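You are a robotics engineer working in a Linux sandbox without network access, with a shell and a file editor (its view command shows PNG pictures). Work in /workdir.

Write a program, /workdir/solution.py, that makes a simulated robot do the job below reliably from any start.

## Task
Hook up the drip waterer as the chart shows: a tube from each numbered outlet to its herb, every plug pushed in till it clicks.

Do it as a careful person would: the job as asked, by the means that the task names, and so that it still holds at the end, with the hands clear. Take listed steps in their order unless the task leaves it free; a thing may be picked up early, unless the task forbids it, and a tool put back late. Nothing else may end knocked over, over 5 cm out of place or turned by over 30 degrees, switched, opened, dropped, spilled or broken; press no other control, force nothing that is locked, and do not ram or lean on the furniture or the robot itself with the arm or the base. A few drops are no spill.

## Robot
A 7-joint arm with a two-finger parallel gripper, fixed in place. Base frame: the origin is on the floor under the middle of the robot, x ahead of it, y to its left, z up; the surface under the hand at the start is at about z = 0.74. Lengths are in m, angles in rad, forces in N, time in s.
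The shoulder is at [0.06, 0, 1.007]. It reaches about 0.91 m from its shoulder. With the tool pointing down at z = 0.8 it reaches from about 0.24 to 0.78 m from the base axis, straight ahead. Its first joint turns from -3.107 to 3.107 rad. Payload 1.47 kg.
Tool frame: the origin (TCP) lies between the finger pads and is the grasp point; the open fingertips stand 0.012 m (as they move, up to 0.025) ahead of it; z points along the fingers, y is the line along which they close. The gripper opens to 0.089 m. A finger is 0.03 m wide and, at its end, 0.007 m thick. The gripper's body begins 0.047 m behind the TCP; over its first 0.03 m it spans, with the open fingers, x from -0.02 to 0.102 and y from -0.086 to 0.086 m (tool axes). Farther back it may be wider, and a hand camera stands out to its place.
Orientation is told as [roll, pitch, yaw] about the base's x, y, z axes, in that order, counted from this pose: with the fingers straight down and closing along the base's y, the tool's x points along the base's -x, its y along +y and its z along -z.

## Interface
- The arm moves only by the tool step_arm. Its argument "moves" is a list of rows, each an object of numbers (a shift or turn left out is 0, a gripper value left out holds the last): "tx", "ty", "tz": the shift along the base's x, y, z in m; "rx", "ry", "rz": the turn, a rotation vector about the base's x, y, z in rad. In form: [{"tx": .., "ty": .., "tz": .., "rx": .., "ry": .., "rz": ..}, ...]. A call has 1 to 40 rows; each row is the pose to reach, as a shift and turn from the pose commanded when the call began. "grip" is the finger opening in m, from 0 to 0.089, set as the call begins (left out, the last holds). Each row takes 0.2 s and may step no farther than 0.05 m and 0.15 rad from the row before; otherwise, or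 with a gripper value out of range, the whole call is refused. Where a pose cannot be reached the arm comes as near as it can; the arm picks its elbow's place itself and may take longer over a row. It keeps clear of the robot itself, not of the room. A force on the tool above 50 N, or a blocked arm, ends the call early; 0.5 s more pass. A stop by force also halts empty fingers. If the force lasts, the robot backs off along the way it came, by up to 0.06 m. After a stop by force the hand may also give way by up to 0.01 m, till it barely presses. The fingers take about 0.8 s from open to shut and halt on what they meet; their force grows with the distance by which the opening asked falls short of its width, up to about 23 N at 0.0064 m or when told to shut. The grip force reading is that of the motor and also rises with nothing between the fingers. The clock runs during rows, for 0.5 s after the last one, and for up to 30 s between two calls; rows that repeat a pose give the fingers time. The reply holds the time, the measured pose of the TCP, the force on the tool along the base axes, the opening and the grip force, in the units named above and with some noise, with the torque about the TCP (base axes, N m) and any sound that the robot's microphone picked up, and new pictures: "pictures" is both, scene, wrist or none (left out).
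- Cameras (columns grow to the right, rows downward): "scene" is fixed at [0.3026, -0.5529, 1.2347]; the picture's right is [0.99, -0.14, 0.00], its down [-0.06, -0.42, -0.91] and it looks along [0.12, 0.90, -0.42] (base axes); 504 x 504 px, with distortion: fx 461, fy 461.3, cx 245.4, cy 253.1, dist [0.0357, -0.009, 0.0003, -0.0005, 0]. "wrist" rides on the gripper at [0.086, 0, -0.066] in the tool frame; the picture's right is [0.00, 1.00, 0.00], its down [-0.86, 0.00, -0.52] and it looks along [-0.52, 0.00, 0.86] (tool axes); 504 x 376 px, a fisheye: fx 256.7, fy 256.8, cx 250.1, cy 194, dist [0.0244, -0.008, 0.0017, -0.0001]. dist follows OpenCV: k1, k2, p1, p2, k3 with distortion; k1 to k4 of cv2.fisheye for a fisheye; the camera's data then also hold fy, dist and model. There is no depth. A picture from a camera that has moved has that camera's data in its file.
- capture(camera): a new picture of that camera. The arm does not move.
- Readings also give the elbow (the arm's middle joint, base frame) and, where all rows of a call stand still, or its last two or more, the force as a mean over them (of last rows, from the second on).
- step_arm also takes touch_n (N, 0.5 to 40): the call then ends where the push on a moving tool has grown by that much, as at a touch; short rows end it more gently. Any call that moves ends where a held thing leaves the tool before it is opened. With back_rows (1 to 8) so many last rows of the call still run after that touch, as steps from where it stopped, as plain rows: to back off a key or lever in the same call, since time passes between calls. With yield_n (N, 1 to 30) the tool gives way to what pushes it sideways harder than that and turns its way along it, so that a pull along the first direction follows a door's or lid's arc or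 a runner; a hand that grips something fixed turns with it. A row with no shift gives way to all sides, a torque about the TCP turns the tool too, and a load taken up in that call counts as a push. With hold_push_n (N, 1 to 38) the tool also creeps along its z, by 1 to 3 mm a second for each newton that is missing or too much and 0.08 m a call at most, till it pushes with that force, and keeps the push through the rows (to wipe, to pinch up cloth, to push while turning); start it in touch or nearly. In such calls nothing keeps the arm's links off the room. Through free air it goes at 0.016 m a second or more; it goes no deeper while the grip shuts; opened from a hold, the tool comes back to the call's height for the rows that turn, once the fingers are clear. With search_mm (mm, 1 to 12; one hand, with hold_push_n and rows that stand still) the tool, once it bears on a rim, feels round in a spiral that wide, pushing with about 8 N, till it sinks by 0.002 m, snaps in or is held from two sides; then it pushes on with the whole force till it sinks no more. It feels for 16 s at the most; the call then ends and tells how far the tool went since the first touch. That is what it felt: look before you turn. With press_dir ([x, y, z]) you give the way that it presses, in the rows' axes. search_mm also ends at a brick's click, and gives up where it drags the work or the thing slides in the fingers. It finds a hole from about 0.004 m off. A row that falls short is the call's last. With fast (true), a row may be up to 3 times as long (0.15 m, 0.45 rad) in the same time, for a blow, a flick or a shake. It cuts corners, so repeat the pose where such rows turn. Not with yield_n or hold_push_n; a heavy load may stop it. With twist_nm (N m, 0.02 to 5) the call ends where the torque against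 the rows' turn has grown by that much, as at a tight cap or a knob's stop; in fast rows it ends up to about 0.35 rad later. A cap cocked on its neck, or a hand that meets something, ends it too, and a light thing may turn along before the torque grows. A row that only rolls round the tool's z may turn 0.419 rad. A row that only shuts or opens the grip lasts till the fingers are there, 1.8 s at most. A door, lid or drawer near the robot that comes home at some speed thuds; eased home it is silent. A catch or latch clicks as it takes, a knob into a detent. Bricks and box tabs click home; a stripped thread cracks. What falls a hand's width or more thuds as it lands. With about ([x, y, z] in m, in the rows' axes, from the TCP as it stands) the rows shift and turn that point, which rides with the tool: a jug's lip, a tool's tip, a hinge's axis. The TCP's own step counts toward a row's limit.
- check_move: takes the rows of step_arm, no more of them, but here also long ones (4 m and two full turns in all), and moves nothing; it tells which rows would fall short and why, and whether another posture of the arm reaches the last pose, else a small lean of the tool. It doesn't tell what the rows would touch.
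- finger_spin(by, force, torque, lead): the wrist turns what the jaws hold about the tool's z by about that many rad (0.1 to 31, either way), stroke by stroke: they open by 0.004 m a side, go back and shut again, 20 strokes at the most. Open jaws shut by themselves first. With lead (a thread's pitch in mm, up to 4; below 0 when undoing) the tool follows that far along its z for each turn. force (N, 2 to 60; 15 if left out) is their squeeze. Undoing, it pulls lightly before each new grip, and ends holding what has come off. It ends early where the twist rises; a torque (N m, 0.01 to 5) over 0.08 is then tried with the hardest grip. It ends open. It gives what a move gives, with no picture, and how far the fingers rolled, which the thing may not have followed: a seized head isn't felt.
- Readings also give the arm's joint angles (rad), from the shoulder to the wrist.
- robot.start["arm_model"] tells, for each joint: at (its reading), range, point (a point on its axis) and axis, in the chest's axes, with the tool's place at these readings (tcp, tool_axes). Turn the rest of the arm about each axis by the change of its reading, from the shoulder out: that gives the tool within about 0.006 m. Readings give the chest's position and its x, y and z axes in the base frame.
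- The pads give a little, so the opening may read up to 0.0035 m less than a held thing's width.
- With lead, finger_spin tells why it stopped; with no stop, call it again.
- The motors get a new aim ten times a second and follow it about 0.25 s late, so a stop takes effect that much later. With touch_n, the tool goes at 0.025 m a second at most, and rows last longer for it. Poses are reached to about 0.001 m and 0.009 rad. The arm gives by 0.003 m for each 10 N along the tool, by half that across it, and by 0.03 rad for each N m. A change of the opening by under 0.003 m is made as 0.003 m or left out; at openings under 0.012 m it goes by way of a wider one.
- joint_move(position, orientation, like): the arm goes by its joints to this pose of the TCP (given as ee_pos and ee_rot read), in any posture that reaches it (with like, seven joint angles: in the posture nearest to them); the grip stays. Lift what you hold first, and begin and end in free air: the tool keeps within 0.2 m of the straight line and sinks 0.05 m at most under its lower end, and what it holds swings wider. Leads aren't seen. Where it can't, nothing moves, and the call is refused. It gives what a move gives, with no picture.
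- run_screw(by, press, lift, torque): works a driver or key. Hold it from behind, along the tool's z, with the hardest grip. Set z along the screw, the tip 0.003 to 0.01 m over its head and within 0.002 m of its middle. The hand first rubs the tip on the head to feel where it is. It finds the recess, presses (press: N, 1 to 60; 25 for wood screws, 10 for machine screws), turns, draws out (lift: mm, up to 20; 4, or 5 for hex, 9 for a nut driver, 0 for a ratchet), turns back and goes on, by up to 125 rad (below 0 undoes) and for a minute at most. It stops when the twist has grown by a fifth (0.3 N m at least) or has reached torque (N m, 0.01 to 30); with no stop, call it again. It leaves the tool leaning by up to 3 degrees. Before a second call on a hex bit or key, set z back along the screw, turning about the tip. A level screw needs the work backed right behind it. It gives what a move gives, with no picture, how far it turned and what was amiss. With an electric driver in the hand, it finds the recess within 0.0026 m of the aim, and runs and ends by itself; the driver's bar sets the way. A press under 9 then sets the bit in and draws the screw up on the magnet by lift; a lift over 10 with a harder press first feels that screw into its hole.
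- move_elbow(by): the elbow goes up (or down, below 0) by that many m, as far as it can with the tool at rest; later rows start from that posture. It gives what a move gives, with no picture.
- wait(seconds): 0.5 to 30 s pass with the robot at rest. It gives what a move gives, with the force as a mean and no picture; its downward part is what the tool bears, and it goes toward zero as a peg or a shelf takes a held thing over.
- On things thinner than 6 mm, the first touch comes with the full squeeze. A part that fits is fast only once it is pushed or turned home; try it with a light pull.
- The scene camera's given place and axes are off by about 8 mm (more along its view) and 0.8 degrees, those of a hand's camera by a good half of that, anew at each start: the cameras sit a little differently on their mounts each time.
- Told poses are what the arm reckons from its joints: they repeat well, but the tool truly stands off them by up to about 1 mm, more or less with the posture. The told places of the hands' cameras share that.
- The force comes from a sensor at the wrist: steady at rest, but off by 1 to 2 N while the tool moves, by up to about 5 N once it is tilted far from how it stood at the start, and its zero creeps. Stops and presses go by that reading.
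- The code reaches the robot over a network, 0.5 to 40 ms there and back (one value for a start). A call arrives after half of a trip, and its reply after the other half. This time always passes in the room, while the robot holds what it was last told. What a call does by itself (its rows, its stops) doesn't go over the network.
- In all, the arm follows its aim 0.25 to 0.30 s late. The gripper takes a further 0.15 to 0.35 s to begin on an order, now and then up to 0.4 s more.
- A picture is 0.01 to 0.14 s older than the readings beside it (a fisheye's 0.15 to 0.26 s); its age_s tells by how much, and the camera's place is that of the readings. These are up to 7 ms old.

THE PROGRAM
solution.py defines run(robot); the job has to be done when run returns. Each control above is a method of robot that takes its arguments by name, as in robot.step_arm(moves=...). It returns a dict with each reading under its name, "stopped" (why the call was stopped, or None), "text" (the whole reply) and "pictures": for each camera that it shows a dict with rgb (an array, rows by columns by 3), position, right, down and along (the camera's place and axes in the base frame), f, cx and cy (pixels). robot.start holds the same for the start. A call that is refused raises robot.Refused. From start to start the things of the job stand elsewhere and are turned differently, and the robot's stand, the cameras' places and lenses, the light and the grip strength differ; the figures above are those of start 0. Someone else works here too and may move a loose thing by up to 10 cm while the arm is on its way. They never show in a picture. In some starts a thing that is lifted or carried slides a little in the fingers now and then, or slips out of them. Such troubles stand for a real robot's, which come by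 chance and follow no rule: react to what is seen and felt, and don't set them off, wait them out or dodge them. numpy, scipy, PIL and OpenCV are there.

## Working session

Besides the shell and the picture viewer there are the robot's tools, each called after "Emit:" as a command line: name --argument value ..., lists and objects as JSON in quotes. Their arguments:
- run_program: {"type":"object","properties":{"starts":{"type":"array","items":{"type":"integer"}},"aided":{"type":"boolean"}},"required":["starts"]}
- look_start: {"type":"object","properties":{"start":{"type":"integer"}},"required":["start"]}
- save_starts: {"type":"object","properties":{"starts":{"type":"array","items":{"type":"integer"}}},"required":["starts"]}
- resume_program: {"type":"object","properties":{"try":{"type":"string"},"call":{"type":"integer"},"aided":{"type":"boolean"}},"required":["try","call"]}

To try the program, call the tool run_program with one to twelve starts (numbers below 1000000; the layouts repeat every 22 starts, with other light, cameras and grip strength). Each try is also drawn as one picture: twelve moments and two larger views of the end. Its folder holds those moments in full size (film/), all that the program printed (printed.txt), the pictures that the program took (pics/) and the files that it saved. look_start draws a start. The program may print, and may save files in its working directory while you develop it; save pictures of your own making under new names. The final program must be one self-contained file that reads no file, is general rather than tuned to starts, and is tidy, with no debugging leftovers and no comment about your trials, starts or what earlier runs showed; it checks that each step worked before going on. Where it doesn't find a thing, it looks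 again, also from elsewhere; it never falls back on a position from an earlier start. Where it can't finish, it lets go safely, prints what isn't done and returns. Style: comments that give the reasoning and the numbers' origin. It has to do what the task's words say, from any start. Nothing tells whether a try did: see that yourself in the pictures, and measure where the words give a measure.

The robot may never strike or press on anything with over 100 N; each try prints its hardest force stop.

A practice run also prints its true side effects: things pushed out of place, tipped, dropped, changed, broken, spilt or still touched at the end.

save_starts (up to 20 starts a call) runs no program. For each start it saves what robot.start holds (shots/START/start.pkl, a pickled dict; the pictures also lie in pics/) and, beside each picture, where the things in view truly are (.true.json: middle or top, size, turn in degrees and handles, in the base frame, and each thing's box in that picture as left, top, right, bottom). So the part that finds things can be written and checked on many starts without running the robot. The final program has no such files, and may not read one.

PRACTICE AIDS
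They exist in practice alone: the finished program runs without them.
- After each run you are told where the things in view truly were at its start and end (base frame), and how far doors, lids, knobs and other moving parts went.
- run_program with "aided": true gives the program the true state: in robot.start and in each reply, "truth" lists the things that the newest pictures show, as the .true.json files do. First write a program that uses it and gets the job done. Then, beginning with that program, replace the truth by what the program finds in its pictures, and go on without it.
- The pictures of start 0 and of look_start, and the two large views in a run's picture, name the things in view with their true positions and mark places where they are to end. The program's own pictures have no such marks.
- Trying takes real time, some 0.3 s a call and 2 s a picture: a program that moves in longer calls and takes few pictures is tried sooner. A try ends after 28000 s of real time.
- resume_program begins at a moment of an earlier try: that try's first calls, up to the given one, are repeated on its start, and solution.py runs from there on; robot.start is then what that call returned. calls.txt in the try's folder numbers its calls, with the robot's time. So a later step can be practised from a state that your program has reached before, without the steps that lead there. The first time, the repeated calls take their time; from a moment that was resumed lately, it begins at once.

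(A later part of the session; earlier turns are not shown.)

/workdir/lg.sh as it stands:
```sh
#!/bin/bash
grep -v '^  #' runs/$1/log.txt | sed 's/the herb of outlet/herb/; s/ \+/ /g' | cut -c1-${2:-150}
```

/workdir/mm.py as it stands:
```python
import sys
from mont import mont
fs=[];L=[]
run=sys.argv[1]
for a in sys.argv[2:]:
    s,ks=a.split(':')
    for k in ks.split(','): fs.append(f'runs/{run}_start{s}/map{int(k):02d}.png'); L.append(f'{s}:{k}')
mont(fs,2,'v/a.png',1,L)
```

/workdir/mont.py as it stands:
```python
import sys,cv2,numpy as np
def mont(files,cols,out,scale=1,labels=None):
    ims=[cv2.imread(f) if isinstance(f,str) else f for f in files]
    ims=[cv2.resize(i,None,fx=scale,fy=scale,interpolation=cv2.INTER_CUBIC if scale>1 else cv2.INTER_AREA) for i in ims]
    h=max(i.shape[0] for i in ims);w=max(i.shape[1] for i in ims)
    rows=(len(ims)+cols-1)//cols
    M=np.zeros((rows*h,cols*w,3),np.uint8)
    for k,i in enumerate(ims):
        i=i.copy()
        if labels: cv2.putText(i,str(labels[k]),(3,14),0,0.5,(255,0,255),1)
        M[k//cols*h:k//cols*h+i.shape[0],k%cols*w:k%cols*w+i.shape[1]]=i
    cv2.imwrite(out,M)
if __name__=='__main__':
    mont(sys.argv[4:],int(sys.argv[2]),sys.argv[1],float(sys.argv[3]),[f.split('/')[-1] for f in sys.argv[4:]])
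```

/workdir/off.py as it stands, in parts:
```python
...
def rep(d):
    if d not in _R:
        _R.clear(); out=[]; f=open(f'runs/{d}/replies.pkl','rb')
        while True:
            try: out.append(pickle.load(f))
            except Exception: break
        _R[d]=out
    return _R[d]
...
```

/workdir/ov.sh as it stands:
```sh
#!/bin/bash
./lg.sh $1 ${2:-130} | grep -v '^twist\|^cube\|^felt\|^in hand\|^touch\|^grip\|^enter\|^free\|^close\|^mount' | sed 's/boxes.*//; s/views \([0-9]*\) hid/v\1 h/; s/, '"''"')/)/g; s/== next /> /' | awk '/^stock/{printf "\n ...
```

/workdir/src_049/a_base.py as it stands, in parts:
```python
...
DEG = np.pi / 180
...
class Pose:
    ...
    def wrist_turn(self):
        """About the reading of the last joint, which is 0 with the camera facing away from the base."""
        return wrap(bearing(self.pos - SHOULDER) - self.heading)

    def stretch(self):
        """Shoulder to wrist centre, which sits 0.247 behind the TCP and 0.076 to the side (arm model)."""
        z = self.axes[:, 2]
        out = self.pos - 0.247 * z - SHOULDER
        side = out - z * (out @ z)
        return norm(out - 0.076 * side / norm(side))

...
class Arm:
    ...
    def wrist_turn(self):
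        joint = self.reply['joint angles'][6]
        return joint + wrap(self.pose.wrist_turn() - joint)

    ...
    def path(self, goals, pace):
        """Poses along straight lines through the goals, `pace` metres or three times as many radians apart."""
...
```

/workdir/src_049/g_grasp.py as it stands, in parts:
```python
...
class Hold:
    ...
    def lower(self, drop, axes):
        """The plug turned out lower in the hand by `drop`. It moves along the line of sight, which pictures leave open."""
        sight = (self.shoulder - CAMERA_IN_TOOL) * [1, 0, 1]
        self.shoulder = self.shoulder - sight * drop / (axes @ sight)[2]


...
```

View /workdir/v/a.png

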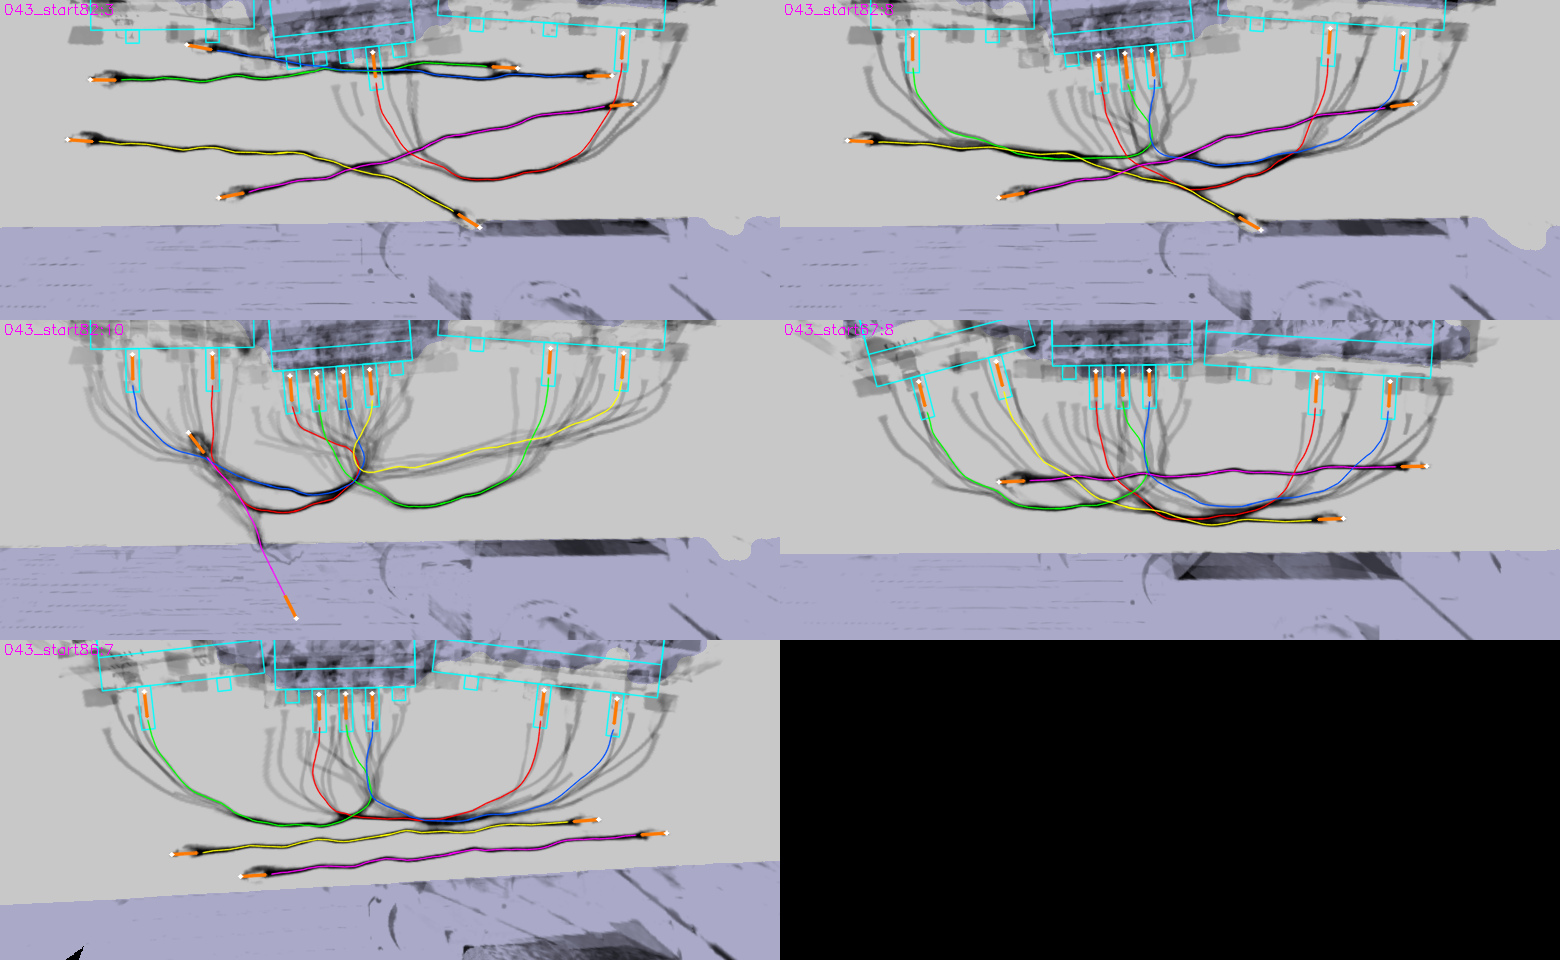

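```bash
cd /workdir && R=runs/050_start82; grep -n SETBACK $R/log.txt | head -3; grep -A42 '^by tube' $R/log.txt | cut -c1-210 | head -46
```

```text
286:SETBACK the boxes were not found again
359:SETBACK the boxes were not found again
432:SETBACK the boxes were not found again
by tube [-0.0581 -0.1607  0.    ]
  #143 step n16 {'grip': 0.089} PIC t457/793 [0.1646, -0.2869, 0.8959] F [0.1, 0.3, 0.2] o 0.0888 j [-0.6, -0.7, -0.7, 2.8, -0.3, 0.9, -1.0]  
tube at [-0.104 -0.112  0.743] 0.9505 0.0025 0.0167
  #144 step n6 {'grip': 0.016690583858594323}  t459/794 [0.239, -0.2897, 0.8961] F [-0.1, 0.1, 0.0] o 0.0168 j [-0.5, -0.4, -0.5, 2.6, -0.3, 0.9, -0.8]  
  #145 step n7   t461/795 [0.237, -0.2889, 0.7775] F [-0.1, 0.2, 0.0] o 0.0168 j [-0.4, -0.0, -0.7, 2.7, -0.0, 0.4, -0.9]  
  #146 step n11 {'touch_n': 3}  t464/800 [0.2384, -0.2895, 0.7652] F [0.1, 0.2, 0.3] o 0.0168 j [-0.4, 0.0, -0.6, 2.7, 0.1, 0.4, -1.0]  stopped in row 10: the force on the tool changed by as much 
touch [ 0.5 -0.2 -0.6] True
  #147 step n1 {'grip': 0.0}  t465/804 [0.2384, -0.2895, 0.7652] F [0.0, 0.3, 0.0] o 0.0048 j [-0.4, 0.0, -0.6, 2.7, 0.1, 0.4, -1.0]  
grip 0.0048
  #148 step n3 {'touch_n': 5}  t466/807 [0.2372, -0.2895, 0.7854] F [0.0, 0.2, -0.1] o 0.0048 j [-0.4, -0.1, -0.7, 2.7, -0.1, 0.5, -0.9]  
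  #149 step n9 {'touch_n': 4}  t473/832 [0.0795, -0.2294, 0.7848] F [0.4, 0.5, 0.0] o 0.0048 j [-0.9, -0.5, -0.8, 3.0, -0.7, 0.6, -1.0]  
  #150 step n1 {'touch_n': 5}  t474/835 [0.0794, -0.229, 0.7762] F [0.3, 0.3, -0.1] o 0.0048 j [-0.9, -0.5, -0.8, 3.1, -0.7, 0.5, -1.0]  
  #151 step n5 {'touch_n': 3}  t476/841 [0.0795, -0.2296, 0.7699] F [0.2, 0.7, 1.9] o 0.0048 j [-0.9, -0.4, -0.8, 3.1, -0.7, 0.5, -1.0]  stopped in row 5: the force on the tool changed by as much a
  #152 step n1 {'grip': 0.014}  t477/846 [0.0795, -0.2298, 0.7704] F [0.2, -0.3, 1.0] o 0.0136 j [-0.9, -0.4, -0.8, 3.1, -0.7, 0.5, -1.0]  
  #153 step n3   t478/850 [0.079, -0.2289, 0.7997] F [0.2, 0.4, 0.1] o 0.014 j [-0.9, -0.6, -0.7, 3.0, -0.7, 0.7, -1.0]  
  #154 step n3   t479/852 [0.0793, -0.2298, 0.8029] F [0.1, 0.2, 0.0] o 0.014 j [-0.9, -0.6, -0.7, 3.0, -0.7, 0.7, -1.0]  
  #155 step n4   t480/855 [0.0792, -0.2298, 0.8028] F [0.1, 0.2, -0.1] o 0.014 j [-0.9, -0.6, -0.7, 3.0, -0.7, 0.7, -1.0]  
  #156 step n5   t481/857 [0.0792, -0.2298, 0.8028] F [0.2, 0.3, -0.1] o 0.014 j [-0.9, -0.6, -0.7, 3.0, -0.7, 0.7, -1.0]  
  #157 step n5   t482/858 [0.0792, -0.2298, 0.8028] F [0.1, 0.3, -0.2] o 0.014 j [-0.9, -0.6, -0.7, 3.0, -0.7, 0.7, -1.0]  
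  #158 step n6   t482/860 [0.0792, -0.2298, 0.8028] F [0.1, 0.3, -0.1] o 0.014 j [-0.9, -0.6, -0.7, 3.0, -0.7, 0.7, -1.0]  
  #159 wait n0 {'seconds': 3}  t486/869 [0.0792, -0.2298, 0.8028] F [-0.1, 0.3, 0.0] o 0.014 j [-0.9, -0.6, -0.7, 3.0, -0.7, 0.7, -1.0]  
  #160 step n5   t486/871 [0.0792, -0.2298, 0.8028] F [0.0, 0.2, -0.2] o 0.014 j [-0.9, -0.6, -0.7, 3.0, -0.7, 0.7, -1.0]  
  #161 move n0 {'by': 0.2}  t487/873 [0.0792, -0.2298, 0.8028] F [-0.1, 0.3, -0.1] o 0.014 j [-0.9, -0.6, -0.7, 3.0, -0.7, 0.7, -1.0]  
  #162 step n18 {'grip': 0.089} PIC t489/878 [0.0793, -0.2298, 0.8028] F [-0.1, 0.1, 0.0] o 0.0888 j [-0.9, -0.6, -0.7, 3.0, -0.7, 0.7, -1.0]  
  #163 step n5   t490/879 [0.0793, -0.2298, 0.8028] F [-0.2, 0.3, -0.2] o 0.0888 j [-0.9, -0.6, -0.7, 3.0, -0.7, 0.7, -1.0]  
  #164 move n0 {'by': 0.2}  t490/879 [0.0793, -0.2298, 0.8028] F [-0.1, 0.0, -0.2] o 0.0888 j [-0.9, -0.6, -0.7, 3.0, -0.7, 0.7, -1.0]  
  #165 step n18 {'grip': 0.089} PIC t491/881 [0.0793, -0.2298, 0.8028] F [-0.2, 0.1, 0.1] o 0.0888 j [-0.9, -0.6, -0.7, 3.0, -0.7, 0.7, -1.0]  
  #166 step n3  PIC t492/882 [0.0793, -0.2298, 0.8028] F [-0.1, 0.2, 0.1] o 0.0888 j [-0.9, -0.6, -0.7, 3.0, -0.7, 0.7, -1.0]  
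  #167 step n21 {'grip': 0.089} PIC t493/883 [0.0793, -0.2298, 0.8028] F [-0.1, 0.1, 0.1] o 0.0888 j [-0.9, -0.6, -0.7, 3.0, -0.7, 0.7, -1.0]  
  #168 step n5   t494/884 [0.0792, -0.2298, 0.8028] F [-0.1, 0.0, 0.0] o 0.0888 j [-0.9, -0.6, -0.7, 3.0, -0.7, 0.7, -1.0]  
  #169 move n0 {'by': 0.2}  t495/885 [0.0793, -0.2298, 0.8028] F [-0.1, 0.1, -0.1] o 0.0888 j [-0.9, -0.6, -0.7, 3.0, -0.7, 0.7, -1.0]  
  #170 step n21 {'grip': 0.089} PIC t496/886 [0.0793, -0.2298, 0.8028] F [-0.3, 0.1, -0.1] o 0.0888 j [-0.9, -0.6, -0.7, 3.0, -0.7, 0.7, -1.0]  
  #171 step n3  PIC t497/887 [0.0793, -0.2298, 0.8028] F [-0.2, 0.0, 0.0] o 0.0888 j [-0.9, -0.6, -0.7, 3.0, -0.7, 0.7, -1.0]  
  #172 step n18 {'grip': 0.089} PIC t498/888 [0.0793, -0.2298, 0.8028] F [0.0, 0.0, -0.1] o 0.0888 j [-0.9, -0.6, -0.7, 3.0, -0.7, 0.7, -1.0]  
  #173 step n5   t498/889 [0.0793, -0.2298, 0.8028] F [-0.3, 0.1, -0.1] o 0.0888 j [-0.9, -0.6, -0.7, 3.0, -0.7, 0.7, -1.0]  
  #174 move n0 {'by': 0.2}  t499/890 [0.0793, -0.2298, 0.8028] F [0.0, 0.0, -0.1] o 0.0888 j [-0.9, -0.6, -0.7, 3.0, -0.7, 0.7, -1.0]  
  #175 step n18 {'grip': 0.089} PIC t500/891 [0.0793, -0.2298, 0.8028] F [0.0, 0.1, 0.0] o 0.0888 j [-0.9, -0.6, -0.7, 3.0, -0.7, 0.7, -1.0]  
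  #176 step n3  PIC t501/892 [0.0793, -0.2298, 0.8028] F [-0.1, 0.2, -0.1] o 0.0888 j [-0.9, -0.6, -0.7, 3.0, -0.7, 0.7, -1.0]  
  #177 step n20 {'grip': 0.089}  t502/893 [0.0793, -0.2298, 0.8028] F [0.0, 0.1, 0.0] o 0.0888 j [-0.9, -0.6, -0.7, 3.0, -0.7, 0.7, -1.0]  
  #178 step n5   t503/893 [0.0793, -0.2298, 0.8028] F [-0.2, 0.1, 0.0] o 0.0888 j [-0.9, -0.6, -0.7, 3.0, -0.7, 0.7, -1.0]  
  #179 move n0 {'by': 0.2}  t504/894 [0.0793, -0.2298, 0.8028] F [-0.1, 0.1, -0.1] o 0.0888 j [-0.9, -0.6, -0.7, 3.0, -0.7, 0.7, -1.0]  
  #180 step n20 {'grip': 0.089}  t505/895 [0.0793, -0.2298, 0.8028] F [-0.2, 0.1, 0.1] o 0.0888 j [-0.9, -0.6, -0.7, 3.0, -0.7, 0.7, -1.0]  
  #181 step n3  PIC t506/896 [0.0793, -0.2298, 0.8028] F [0.0, 0.1, 0.1] o 0.0888 j [-0.9, -0.6, -0.7, 3.0, -0.7, 0.7, -1.0]  
```

```bash
cd /workdir && cat > t33.py <<'EOF'
from off import *
R=rep('050_start82')
for n in (149,152,153,154,155,161):
    r=R[n][2]; a=Arm(type('R',(),dict(start=r))()); p=a.pose
    print(n,r['ee_pos'],'head %.0f lean %.0f stretch %.3f turn %.2f'%(p.heading/DEG,p.lean/DEG,p.stretch(),p.wrist_turn()),r['joint angles'],r['elbow'])
    if n>=154: print('    ',[l for l in r['text'].split('\n') if 'row' in l or 'elbow' in l.lower()][:3], R[n][1].get('moves',[{}])[0])
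print([ (j['range']) for j in R[0][2]['arm_model']['joints']] if 'joints' in R[0][2]['arm_model'] else R[0][2]['arm_model'])
EOF
python t33.py | cut -c1-700; grep -n "strain\|within_reach" src/i_job.py | cut -c1-170
```

```text
149 [0.0795, -0.2294, 0.7848] head -3 lean -0 stretch 0.156 turn -1.43 [-0.944, -0.536, -0.754, 3.049, -0.66, 0.606, -0.997] [-0.0372, 0.073, 1.2788]
152 [0.0795, -0.2298, 0.7704] head -3 lean 0 stretch 0.155 turn -1.43 [-0.923, -0.436, -0.787, 3.054, -0.67, 0.503, -0.997] [-0.0241, 0.05, 1.288]
153 [0.079, -0.2289, 0.7997] head -3 lean -0 stretch 0.159 turn -1.43 [-0.941, -0.637, -0.747, 3.04, -0.663, 0.716, -0.99] [-0.053, 0.095, 1.2651]
154 [0.0793, -0.2298, 0.8029] head -3 lean -0 stretch 0.160 turn -1.43 [-0.939, -0.649, -0.742, 3.035, -0.656, 0.731, -0.99] [-0.0551, 0.097, 1.264]
     ['elbow: [-0.0551, 0.097, 1.264]', "out of reach, approached as far as the arm can: row 1 (row 1: the arm would meet the robot's body; short by 0.032 m and 0.0 rad)"] {'tx': 0.0005000000000000004, 'ty': -0.0009000000000000119, 'tz': 0.034619999999999984, 'rx': -0.00011711828674685232, 'ry': -0.0019965682157749376, 'rz': -0.001999999333333417}
155 [0.0792, -0.2298, 0.8028] head -3 lean -0 stretch 0.161 turn -1.43 [-0.939, -0.648, -0.742, 3.035, -0.656, 0.731, -0.99] [-0.0551, 0.097, 1.264]
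     ['elbow: [-0.0551, 0.097, 1.264]', "out of reach, approached as far as the arm can: row 1 (row 1: the arm would meet the robot's body; short by 0.033 m and 0.0 rad)"] {'tx': 0.00010000000000000286, 'ty': 0.0, 'tz': 0.03266999999999998, 'rx': -5.80599867628905e-05, 'ry': -0.0009983131378833111, 'rz': -0.0009999999166667769}
161 [0.0792, -0.2298, 0.8028] head -3 lean -0 stretch 0.160 turn -1.43 [-0.939, -0.648, -0.742, 3.035, -0.656, 0.731, -0.99] [-0.0551, 0.097, 1.264]
     ['elbow: [-0.0551, 0.097, 1.264]', 'out of reach, approached as far as the arm can: row 1'] {}
{'at': [1.15, -0.89151, -0.78313, 2.0745, -0.59097, 1.75126, -2.66931], 'range': [[-3.05433, 3.05433], [-2.02458, 2.05949], [-3.05433, 3.05433], [-0.05236, 3.15905], [-3.05433, 3.05433], [-1.65806, 3.10669], [-3.05433, 3.05433]], 'point': [[0.06, 0.0, 0.0], [0.06, 0.0, 0.0], [-0.0331, -0.2081, 0.1841], [0.0102, -0.2019, 0.213], [0.3198, -0.0928, 0.3379], [0.3198, -0.0928, 0.3379], [0.3875, -0.0582, 0.2409]], 'axis': [[0.0, 0.0, 1.0], [-0.9128, 0.4085, 0.0], [-0.3178, -0.7102, 0.6282], [-0.4659, 0.694, 0.5489], [0.8767, 0.4463, 0.1798], [-0.4538, 0.8911, 0.0009], [-0.0002, 0.0009, -1.0]], 'slides': [False, False, False, False, False, False, False], 'tcp': [0.3875, -0.0581, 0.0911], 'tool_axes
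131:        if not (arm.move(over.at_height(max(arm.pos[2], over.pos[2])).within_reach(0.14, 0.65), rest=4, grip=gap)
160:        rise = clear.at_height(max(FREE_Z, clear.pos[2])).within_reach().pos - clear.pos
248:        way = [step.within_reach(0.14, 0.64) for step in arm.path([pose.at_height(arm.pos[2])], 0.06)]
293:                      | np.array([strain(pose.shifted(shift)) > 0.9 for shift in shifts]))
406:            way = [step.within_reach(0.14, 0.64) for step in arm.path([end.at_height(start.pos[2])], 0.03)]
459:        poses = [arm.pose.shifted(UP * 0.02), first.within_reach()]
464:            poses.append(hold.pose_for(point, plug.heading + yaw * share, hold.roll * share).within_reach())
465:        if not arm.move(*poses, last.within_reach(), pace=0.04, rest=2, touch_n=5, pictures='wrist') or arm.opening < 0.011:
475:        self.set_down(hold.pose_for(plug.shoulder, plug.heading).within_reach(), CARRY_Z - TABLE)
```

```bash
cd /workdir && ./ov.sh 050_start49 100; ./ov.sh 050_start36 100
```

```text
1 v11 h 0 | > herb 4 [-0.174 -0.376 0.747] -90 0.0
2 v11 h 0 | > outlet 4 [-0.126 0.1 0.746] 71 1.0 | rearrange 0 [(3.18, 13), (3.29, 'top'), (3.55, 46), (4.06, 44), (4.45, 18), (4.78, 9), (5.69, 'topX' | by tube [-0.1102 -0.1946 0. ] | tube at [-0.16 -0.019 0.743] 0.7883 0.0005 0.014 | SETBACK a tube could not be gripped
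3 v11 h 0 | > outlet 4 [-0.125 0.1 0.746] 71 1.0 | rearrange 1 [(0.57, 'top'), (2.85, 12), (2.96, 'topX'), (3.52, 46), (3.72, 52), (4.03, 43), (4.99, 9 | by top [ 0.022 -0.0286 0. ] -9 | tug -0.05 0.1423 | tug -0.045 0.2014 | tug -0.04 0.4403 | tug -0.035 0.318 | tug -0.03 0.601 | tug -0.025 0.681 | tug -0.02 0.9314 | tug -0.015 1.2527 | tug -0.01 2.1816
4 v6 h 0 | > herb 2 [-0.112 -0.483 0.746] -80 0.0
5 v6 h 0 | > outlet 2 [-0.162 0.128 0.746] 85 1.0 | rearrange 0 [(0.1, 'top'), (0.87, 3), (1.61, 10), (1.96, 'topX'), (4.3, 49), (4.76, 18), (4.87, 24), | by top [ 0.0287 -0.0132 0. ] -9
6 v6 h 0 | > herb 3 [-0.067 0.244 0.746] 86 1.0 | rearrange 0 [(1.04, 'top'), (1.22, 10), (1.82, 3), (1.97, 45), (2.0, 17), (2.26, 38), (2.73, 'topX') | by top [-0.02 0.0014 0. ] 6
7 v6 h 0 | > outlet 3 [-0.13 -0.172 0.746] -71 0.0
8 v6 h 0 | > None [-0.238 -0.253 0.745] -102 None | rearrange 0 [(0.37, 'topX'), (1.82, 'topX'), (2.19, 26), (2.19, 4), (2.27, 18), (2.39, 31), (2.67, 1 | by top [ 0.0022 -0.3814 0. ] 9 | hooked [ 0.5 2.4 -4.4] | hooked [ 4.3 7.9 -35. ] | hooked [ 0.8 4.9 -4.6]
9 v6 h 0 | > herb 1 [-0.106 0.343 0.746] 71 1.0 | rearrange 0 [(2.16, 10), (2.59, 9), (3.85, 21), (4.14, 41), (5.04, 45), (5.51, 36), (6.27, 65), (6.6 | by tube [ 0.0537 -0.1229 0. ] | tube at [-0.135 0.246 0.743] 0.8041 0.001 0.017
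10 v6 h 0 | > herb 1 [-0.023 0.208 0.745] 44 1.0 | rearrange 0 [(1.78, 32), (2.29, 10), (2.32, 63), (2.38, 17), (2.85, 3), (2.97, 39), (3.83, 30), (4.3 | by tube [ 0.0117 -0.1608 0. ] | tube at [-0.196 -0.001 0.743] 0.8811 0.0 0.021
11 v11 h 1 | > None [-0.127 0.021 0.745] 27 None | rearrange 0 [(1.49, 'topX'), (4.51, 7), (6.6, 18), (7.28, 10)] | by top [-0.0317 -0.6596 0. ] -72
12 v11 h 1 | > None [-0.127 0.02 0.744] 18 None | rearrange 1 [(1.41, 'topX'), (3.45, 7), (3.61, 'topX'), (5.81, 16)] | by top [ 0.0176 -0.666 0. ] -74
13 v11 h 1 | > None [-0.125 0.016 0.745] 10 None | rearrange 2 [(0.36, 'topX'), (2.14, 'topX'), (3.42, 7), (4.23, 10)] | by top [ 0.0195 -0.6591 0. ] -75
14 v11 h 1 | > None [-0.128 0.017 0.744] 8 None | rearrange 3 [(0.36, 'topX'), (2.06, 'topX'), (3.5, 10), (3.53, 7)] | by tube [-0.0117 0.1608 0. ] | tube at [-0.228 0.007 0.755] 0.6636 0.0 0.021
15 v11 h 2 | > herb 1 [-0.237 -0.034 0.743] 89 1.0 | rearrange 0 [(6.34, 5), (6.87, 15), (7.02, 17), (7.39, 53), (7.52, 59), (7.7, 45), (7.94, 38), (7.95 | by tube [ 0.1588 -0.0282 0. ] | tube at [-0.235 -0.096 0.743] 0.8777 0.001 0.014
16 v11 h 2 | WRONG PAIR [[-0.035, -0.08, 0.748], [-0.243, -0.624, 0.748]] | > herb 1 [-0.037 -0.079 0.747] 58 1.0 | rearrange 0 [(5.47, 15), (5.78, 4), (7.73, 63), (7.76, 54), (8.19, 42), (8.19, 45), (8.26, 36)] | by tube [-0.1346 0.1071 0. ] | tube at [-0.116 -0.194 0.756] 0.8207 0.0005 0.014
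17 v11 h 2 | WRONG PAIR [[-0.119, -0.043, 0.756], [-0.258, -0.509, 0.748]] | > None [-0.254 -0.504 0.753] -71 None | rearrange 0 [(0.32, 'topX'), (2.04, 'topX'), (3.89, 3)] | by top [0.0372 0.729 0. ] 58 | SETBACK only 6 of the ten plugs were found | SETBACK only 6 of the ten plugs were found | SETBACK only 6 of the ten plugs were found | SETBACK only 6 of the ten plugs were found | SETBACK only 6 of the ten plugs were found | SETBACK only 6 of the ten plugs were found | SETBACK only 6 of the ten plugs were found

1 v6 h 0 | > None [-0.322 -0.303 0.728] -127 None | rearrange 0 [(3.49, 8), (3.76, 10), (3.9, 40), (3.92, 45), (3.99, 52), (4.06, 59), (6.71, 37), (6.71 | by tube [0.224 0.0679 0. ] | tube at [-0.269 -0.239 0.746] 0.9518 -0.0025 0.021 | hooked [-0.8 -0.3 1.2]
2 v11 h 0 | > herb 4 [-0.175 -0.333 0.747] -132 0.0
3 v11 h 0 | > outlet 4 [-0.099 0.07 0.746] 70 1.0 | rearrange 0 [(0.24, 'top'), (1.22, 9), (1.23, 10), (1.4, 18), (1.69, 43), (2.06, 'topX'), (2.17, 52) | by top [0.0161 0.0155 0. ] -3
4 v6 h 0 | > herb 3 [-0.079 0.345 0.745] 101 0.0
5 v6 h 0 | > outlet 3 [-0.04 -0.204 0.746] -78 1.0 | rearrange 0 [(0.89, 'top'), (2.41, 'topX'), (3.66, 44), (3.67, 45), (4.51, 52), (5.42, 4), (7.12, 28 | by top [-0.0713 0.046 0. ] -18 | SETBACK a plug could not be gripped anew
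6 v6 h 0 | > outlet 3 [-0.113 -0.16 0.751] -104 1.0 | rearrange 0 [(0.7, 'top'), (2.16, 'topX'), (2.67, 7), (3.35, 38), (3.52, 37), (4.67, 53), (4.73, 50) | by top [-0.0943 -0.0102 0. ] -23 | SETBACK a plug did not click into outlet 3
7 v6 h 0 | > outlet 3 [-0.2 -0.086 0.779] 154 0.5 | rearrange 0 [(0.27, 'top'), (1.68, 'topX'), (6.3, 18), (6.51, 51), (7.33, 24), (8.18, 40), (8.35, 32 | by top [-0.0245 0.0264 0. ] -5 | SETBACK a plug could not be gripped anew
8 v6 h 0 | > outlet 3 [-0.207 -0.076 0.773] -37 0.5 | rearrange 1 [(0.83, 3), (0.88, 10), (4.32, 18)] | by tube [-0.0178 0.041 0. ] | tube at [-0.234 -0.045 0.756] 0.0 0.0 0.021 | SETBACK a tube could not be gripped
9 v6 h 0 | > outlet 3 [-0.207 -0.076 0.774] 147 0.5 | rearrange 2 [(6.68, 20), (6.71, 50), (7.56, 28), (7.69, 39), (7.69, 32)] | by tube [-0.0323 0.142 0. ] | tube at [-0.098 0.225 0.761] 0.4685 -0.0005 0.014 | SETBACK a tube could not be gripped
10 v6 h 0 | > outlet 3 [-0.203 -0.082 0.775] 152 1.0 | rearrange 3 [(0.21, 'top'), (1.65, 'topX'), (7.52, 23), (7.73, 25), (7.99, 42), (8.19, 47), (8.4, 31 | by tube [-0.1354 0.0875 0. ] | tube at [-0.113 0.032 0.743] 0.9838 -0.0005 0.014
11 v6 h 0 | > outlet 3 [-0.186 -0.005 0.758] 132 1.0 | rearrange 0 [(0.49, 'top'), (1.99, 'topX'), (4.03, 3), (6.91, 18), (7.0, 31), (7.02, 24), (7.34, 10) | by top [-0.0445 -0.0918 0. ] 29 | SETBACK a plug could not be gripped anew
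12 v6 h 0 | > outlet 3 [-0.222 -0.079 0.749] 161 1.0 | rearrange 0 [(0.73, 'top'), (2.16, 'topX'), (3.82, 49), (6.37, 4), (6.94, 10), (7.29, 29), (7.42, 42 | by top [-0.0114 -0.0383 0. ] 13 | SETBACK a plug could not be gripped anew
13 v6 h 0 | > outlet 3 [-0.213 -0.092 0.75 ] 167 1.0 | rearrange 0 [(0.76, 'top'), (2.17, 'topX'), (5.01, 5), (5.21, 11), (5.48, 52), (5.79, 51), (6.91, 41 | by top [-0.0166 -0.0269 0. ] 9 | SETBACK a plug could not be gripped anew
```

```bash
cd /workdir && python mm.py 050 49:8,9,10,11,12,15,16,17; grep -A26 '^by top \[ 0.0022' runs/050_start49/log.txt | sed 's/ j \[[^]]*\]//' | cut -c1-130; grep -A8 '^by top \[-0.0317' runs/050_start49/log.txt | sed 's/ j \[[^]]*\]//' | cut -c1-150
```

```text
by top [ 0.0022 -0.3814  0.    ] 9
  #331 step n3 {'touch_n': 5}  t1008/1981 [0.3099, 0.0664, 0.7961] F [-0.2, 0.3, 0.2] o 0.0148  
  #332 step n20 {'touch_n': 4}  t1023/2029 [0.3347, -0.2964, 0.7953] F [-0.3, 0.4, 0.1] o 0.0132  
  #333 step n1 {'touch_n': 4}  t1024/2032 [0.3351, -0.3141, 0.7965] F [-0.1, 0.6, 0.1] o 0.0132  
  #334 step n2 {'touch_n': 5}  t1025/2035 [0.3351, -0.3143, 0.7804] F [-0.3, 0.1, 0.3] o 0.0132  
  #335 step n5 {'touch_n': 3}  t1027/2038 [0.3356, -0.3144, 0.7735] F [-0.4, 0.3, 0.6] o 0.0132  stopped in row 5: the force on th
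  #336 step n1 {'grip': 0.022000000000000002}  t1028/2039 [0.3356, -0.3144, 0.7735] F [-0.4, 0.3, 0.3] o 0.022  
  #337 step n3   t1030/2040 [0.335, -0.3141, 0.8034] F [-0.2, 0.2, 0.3] o 0.022  
  #338 step n3   t1031/2041 [0.3353, -0.3126, 0.834] F [-0.5, 3.1, -5.0] o 0.022  
hooked [ 0.5  2.4 -4.4]
  #339 step n5 {'grip': 0.089}  t1033/2042 [0.3361, -0.3148, 0.8219] F [-0.3, 0.3, 0.3] o 0.0888  
  #340 step n4   t1034/2043 [0.3303, -0.2987, 0.8476] F [3.2, 9.1, -34.4] o 0.0888  
hooked [  4.3   7.9 -35. ]
  #341 step n5 {'grip': 0.021}  t1036/2044 [0.3318, -0.3041, 0.841] F [1.1, 8.0, -20.8] o 0.0209  
  #342 step n4   t1037/2044 [0.3389, -0.3248, 0.9176] F [-0.2, 0.8, -0.4] o 0.0209  
hooked [ 0.8  4.9 -4.6]
  #343 step n5 {'grip': 0.089}  t1038/2045 [0.3392, -0.3242, 0.9024] F [-0.1, 0.3, 0.4] o 0.0888  
  #344 step n3   t1040/2046 [0.3354, -0.3142, 0.9371] F [-0.3, 0.4, 0.2] o 0.0888  
  #345 step n3   t1041/2046 [0.3349, -0.3151, 0.9699] F [-0.4, 0.5, 0.3] o 0.0888  
  #346 wait n0 {'seconds': 3}  t1044/2048 [0.3349, -0.3151, 0.9697] F [-0.5, 0.5, 0.4] o 0.0888  
  #347 step n17 {'grip': 0.089} PIC t1048/2052 [0.4969, -0.0319, 1.0289] F [-0.4, 0.2, 0.5] o 0.0888  
  #348 step n6 {'grip': 0.089} PIC t1050/2054 [0.4022, 0.0962, 1.0026] F [-0.1, 0.2, 0.3] o 0.0888  
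  #349 step n7 {'grip': 0.089} PIC t1052/2056 [0.4871, 0.2985, 1.0319] F [-0.2, 0.3, 0.2] o 0.0888  
  #350 step n8 {'grip': 0.089} PIC t1054/2058 [0.2882, 0.3665, 0.9955] F [-0.1, 0.3, 0.2] o 0.0888  
  #351 step n7 {'grip': 0.089} PIC t1057/2060 [0.3425, 0.5603, 1.0008] F [-0.3, 0.2, 0.4] o 0.0888  
  #352 step n5 {'grip': 0.089} PIC t1059/2062 [0.3994, 0.55, 1.0247] F [-0.3, 0.2, 0.4] o 0.0888  
stock 9 views 6 hid 0 [(38, 255, 'SS'), (47, 211, 'SS'), (41, 211, 'SS'), (32, 250, ''), (23, 250, '')] boxes [[2, 3], [-18, -301]
by top [-0.0317 -0.6596  0.    ] -72
  #423 step n11 {'touch_n': 5}  t1234/2393 [0.425, 0.3738, 0.8749] F [0.7, 0.5, -2.9] o 0.0144  
  #424 step n20 {'touch_n': 4}  t1236/2408 [0.425, 0.3425, 0.8758] F [0.1, 1.6, -2.1] o 0.0144  stopped in row 3: the force on the tool changed by as 
  #425 step n4   t1238/2417 [0.4246, 0.3736, 0.8742] F [-1.3, -0.4, -0.7] o 0.0144  
  #426 step n10 {'touch_n': 5}  t1242/2446 [0.4242, 0.3738, 0.7801] F [-1.4, -0.1, 0.0] o 0.0144  
  #427 step n5 {'touch_n': 3}  t1244/2454 [0.4245, 0.374, 0.7713] F [-1.2, 0.2, 0.0] o 0.0144  
  #428 step n1 {'grip': 0.022000000000000002}  t1245/2458 [0.4246, 0.374, 0.7715] F [-0.5, 0.3, 0.2] o 0.0216  
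  #429 step n3   t1246/2462 [0.425, 0.3739, 0.8012] F [-0.4, 0.3, 0.1] o 0.0216  
  #430 step n3   t1247/2465 [0.424, 0.3737, 0.835] F [-0.4, 0.3, 0.2] o 0.0216  
```

View /workdir/v/a.png

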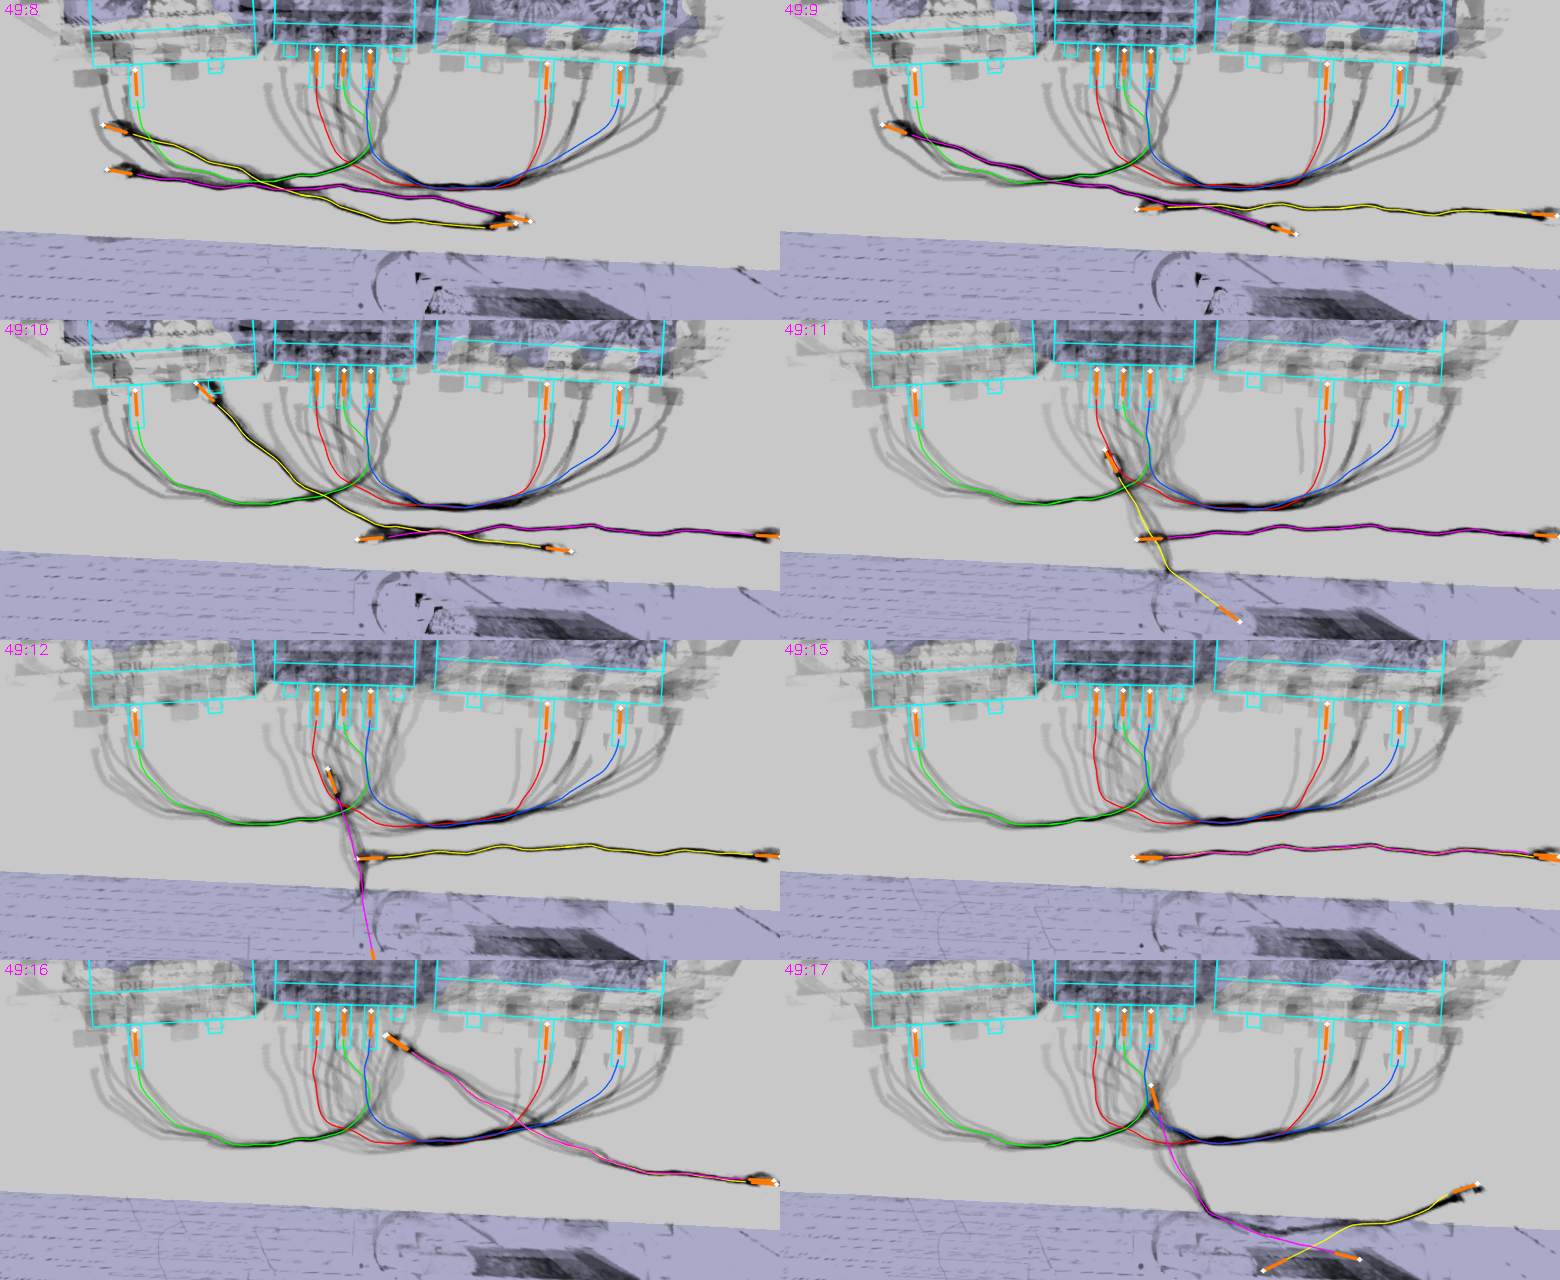

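```bash
cd /workdir && grep -n "stopped" runs/050_start50/log.txt | grep -v "changed by" | cut -c1-220; N=$(grep -n "stopped" runs/050_start50/log.txt | grep -v "changed by" | head -1 | cut -d: -f1); sed -n "$((N-14)),$((N+6))p" runs/050_start50/log.txt | cut -c1-175; sed -n '/#336 /,/#342 /p' runs/050_start49/log.txt | cut -c1-150; ls runs/050_start49/film shots/49/pics; cat shots/49/pics/000_scene.json | head -c 400
```

```text
162:  #119 step n1 {'grip': 0.0}  t389/733 [0.338, 0.0486, 0.7708] F [-1.1, -0.9, -0.4] o 0.0255 j [1.1, -0.3, -1.1, 2.9, -0.6, 0.5, 2.1]  stopped in row 1: the force on the tool passed its limit at 
  #111 join n0 {'position': [0.2733, 0.6069, 1.0199], 'orientation': [0.0, 0.499, -3.086], 'like': [1.2328230069165005, 0.2, 0.0, 1.8, 0.0, 1.3, 1.1772303533267072]}  t371/697
== next the herb of outlet 2 [-0.166 -0.246  0.747] -89 0.0
  #112 step n19 {'grip': 0.089} PIC t375/700 [0.4123, 0.1199, 0.8904] F [-0.9, -0.8, -0.3] o 0.0889 j [1.1, -0.2, -0.7, 2.4, -0.4, 1.0, 2.2]  
  #113 step n4 {'grip': 0.089} PIC t377/702 [0.3322, 0.1155, 0.8896] F [-0.6, -0.6, -0.5] o 0.0889 j [1.1, -0.5, -0.6, 2.6, -0.5, 1.1, 2.4]  
close 0.83 [ 0.4  0.6 -0.5] z 6.7 turn 0 pitch -6
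free 0.0105 True lean 14 stretch 0.22
rearrange 0 [(0.27, 'top'), (1.76, 'topX'), (2.6, 3), (3.28, 59), (3.33, 54), (4.89, 50), (5.18, 10), (6.45, 44), (6.66, 25), (6.69, 23), (6.91, 33)]
  #114 step n4 {'grip': 0.089} PIC t379/705 [0.412, 0.126, 0.8955] F [-0.7, -0.8, -0.5] o 0.0889 j [1.2, -0.2, -0.7, 2.4, -0.4, 1.0, 2.2]  
  #115 step n4 {'grip': 0.089} PIC t380/707 [0.3315, 0.1214, 0.8957] F [-1.0, -0.8, -0.5] o 0.0889 j [1.1, -0.5, -0.6, 2.7, -0.5, 1.1, 2.4]  
close 0.83 [0.2 0.3 1.4] z 8.1 turn 0 pitch -5
  #116 step n6 {'grip': 0.021}  t382/708 [0.338, 0.0489, 0.8951] F [-0.8, -0.6, -0.4] o 0.0206 j [1.0, -0.8, -0.8, 2.7, -0.6, 1.1, 2.1]  
  #117 step n6   t384/711 [0.3384, 0.0489, 0.7828] F [-0.6, -0.9, -0.4] o 0.0206 j [1.1, -0.4, -1.1, 2.9, -0.7, 0.6, 2.1]  
  #118 step n9 {'touch_n': 3}  t386/719 [0.3377, 0.0486, 0.7706] F [-1.0, -0.7, -0.2] o 0.0213 j [1.1, -0.3, -1.1, 2.9, -0.6, 0.5, 2.1]  
touch [-0.4 -0.2 -0.1] False
  #119 step n1 {'grip': 0.0}  t389/733 [0.338, 0.0486, 0.7708] F [-1.1, -0.9, -0.4] o 0.0255 j [1.1, -0.3, -1.1, 2.9, -0.6, 0.5, 2.1]  stopped in row 1: the force on the tool 
grip 0.0255
SETBACK a plug could not be picked out
  #120 step n3   t390/737 [0.3386, 0.0487, 0.801] F [-1.1, -0.6, -0.8] o 0.0185 j [1.0, -0.5, -1.0, 2.9, -0.7, 0.7, 2.1]  
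  #121 step n3   t391/738 [0.3374, 0.0486, 0.8348] F [-0.9, -0.7, -0.6] o 0.0185 j [1.0, -0.6, -0.9, 2.8, -0.7, 0.8, 2.1]  
  #122 step n3   t393/738 [0.338, 0.0484, 0.8684] F [-1.1, -0.5, -0.6] o 0.0185 j [1.0, -0.7, -0.8, 2.8, -0.6, 1.0, 2.1]  
  #123 step n3   t394/739 [0.3378, 0.049, 0.9027] F [-0.9, -0.8, -0.6] o 0.0185 j [1.0, -0.8, -0.7, 2.7, -0.6, 1.1, 2.1]  
  #336 step n1 {'grip': 0.022000000000000002}  t1028/2039 [0.3356, -0.3144, 0.7735] F [-0.4, 0.3, 0.3] o 0.022 j [-0.6, 0.2, -0.2, 2.4, 0.1, 0.5, 0.7]
  #337 step n3   t1030/2040 [0.335, -0.3141, 0.8034] F [-0.2, 0.2, 0.3] o 0.022 j [-0.6, 0.1, -0.3, 2.4, 0.1, 0.6, 0.7]  
  #338 step n3   t1031/2041 [0.3353, -0.3126, 0.834] F [-0.5, 3.1, -5.0] o 0.022 j [-0.6, 0.0, -0.3, 2.4, 0.0, 0.7, 0.7]  
hooked [ 0.5  2.4 -4.4]
  #339 step n5 {'grip': 0.089}  t1033/2042 [0.3361, -0.3148, 0.8219] F [-0.3, 0.3, 0.3] o 0.0888 j [-0.6, 0.1, -0.3, 2.4, 0.0, 0.6, 0.7]  
  #340 step n4   t1034/2043 [0.3303, -0.2987, 0.8476] F [3.2, 9.1, -34.4] o 0.0888 j [-0.6, 0.0, -0.3, 2.4, 0.1, 0.9, 0.6]  
hooked [  4.3   7.9 -35. ]
  #341 step n5 {'grip': 0.021}  t1036/2044 [0.3318, -0.3041, 0.841] F [1.1, 8.0, -20.8] o 0.0209 j [-0.6, 0.0, -0.3, 2.4, 0.1, 0.8, 0.7]  
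  #342 step n4   t1037/2044 [0.3389, -0.3248, 0.9176] F [-0.2, 0.8, -0.4] o 0.0209 j [-0.6, -0.1, -0.3, 2.3, -0.1, 0.9, 0.8]  
runs/050_start49/film:
00_0s.png
01_76s.png
02_125s.png
03_211s.png
04_341s.png
05_474s.png
06_735s.png
07_959s.png
08_1205s.png
09_1483s.png
10_1744s.png
11_2045s.pngls: cannot access 'shots/49/pics': No such file or directory
cat: shots/49/pics/000_scene.json: No such file or directory
```

View /workdir/runs/050_start49/film.png

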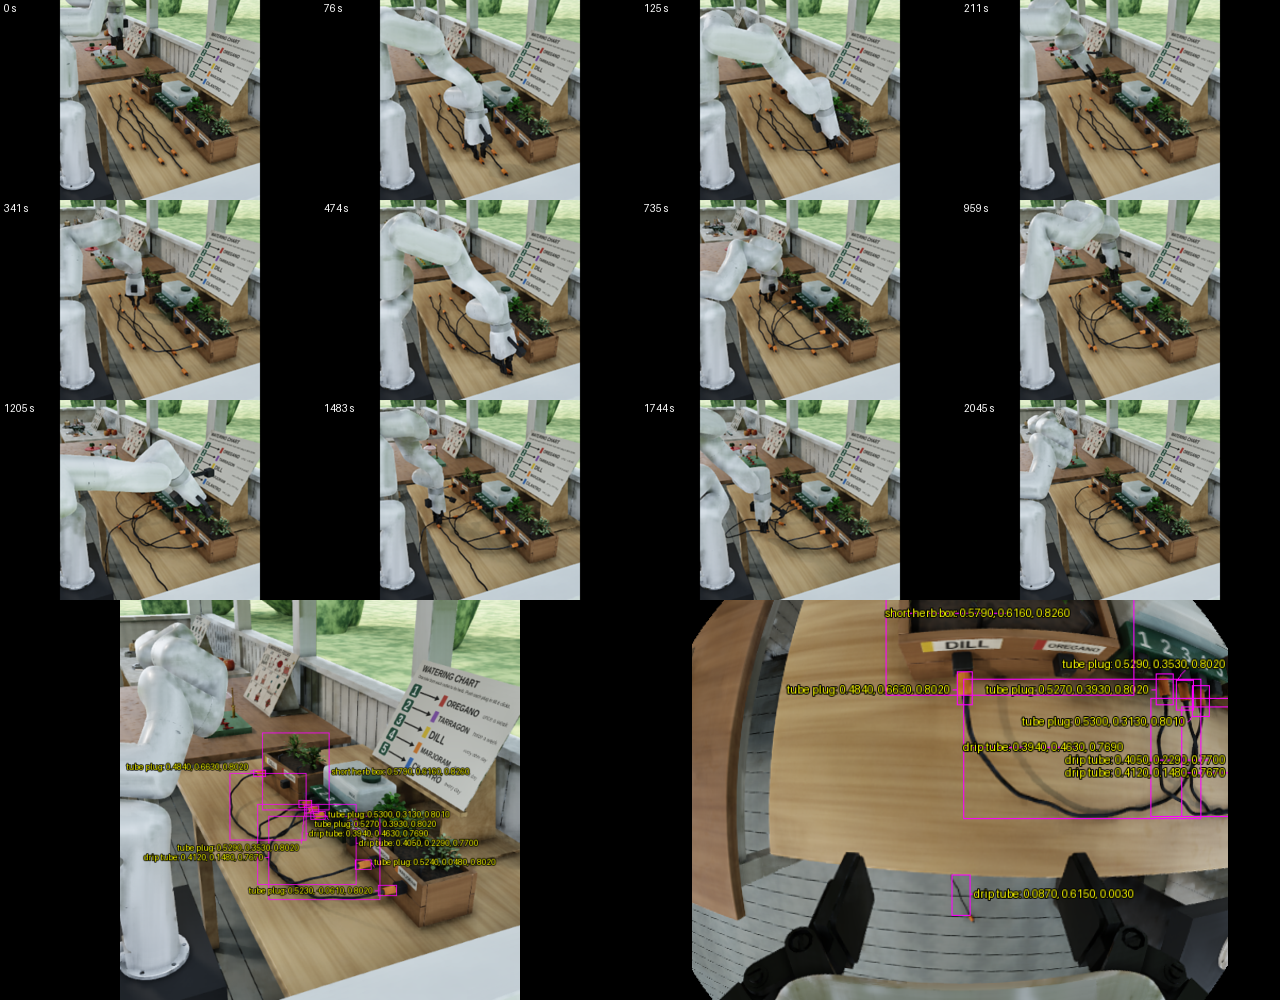

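```bash
cd /workdir && python - <<'EOF'
import glob,os
from mont import mont
fs=[];L=[]
for k in range(22):
    for s in (k,k+22,k+44,k+66):
        f=f'shots/{s}/pics/000_scene.png'
        if os.path.exists(f): fs.append(f); L.append(str(k)); break
mont(fs,6,'v/a.png',0.55,L); print(L)
EOF
ls runs/050_start49/pics | grep '^3[3-9].*png' | tr '\n' ' '
```

```text
['0', '1', '2', '3', '4', '5', '6', '7', '8', '9', '10', '11', '12', '13', '14', '15', '16', '17', '18', '19', '20', '21']
330_wrist.png 336_wrist.png 337_wrist.png 361_wrist.png 362_wrist.png 363_wrist.png 364_wrist.png 365_wrist.png 366_wrist.png 369_wrist.png 370_wrist.png 397_wrist.png 398_wrist.png 399_wrist.png 
```

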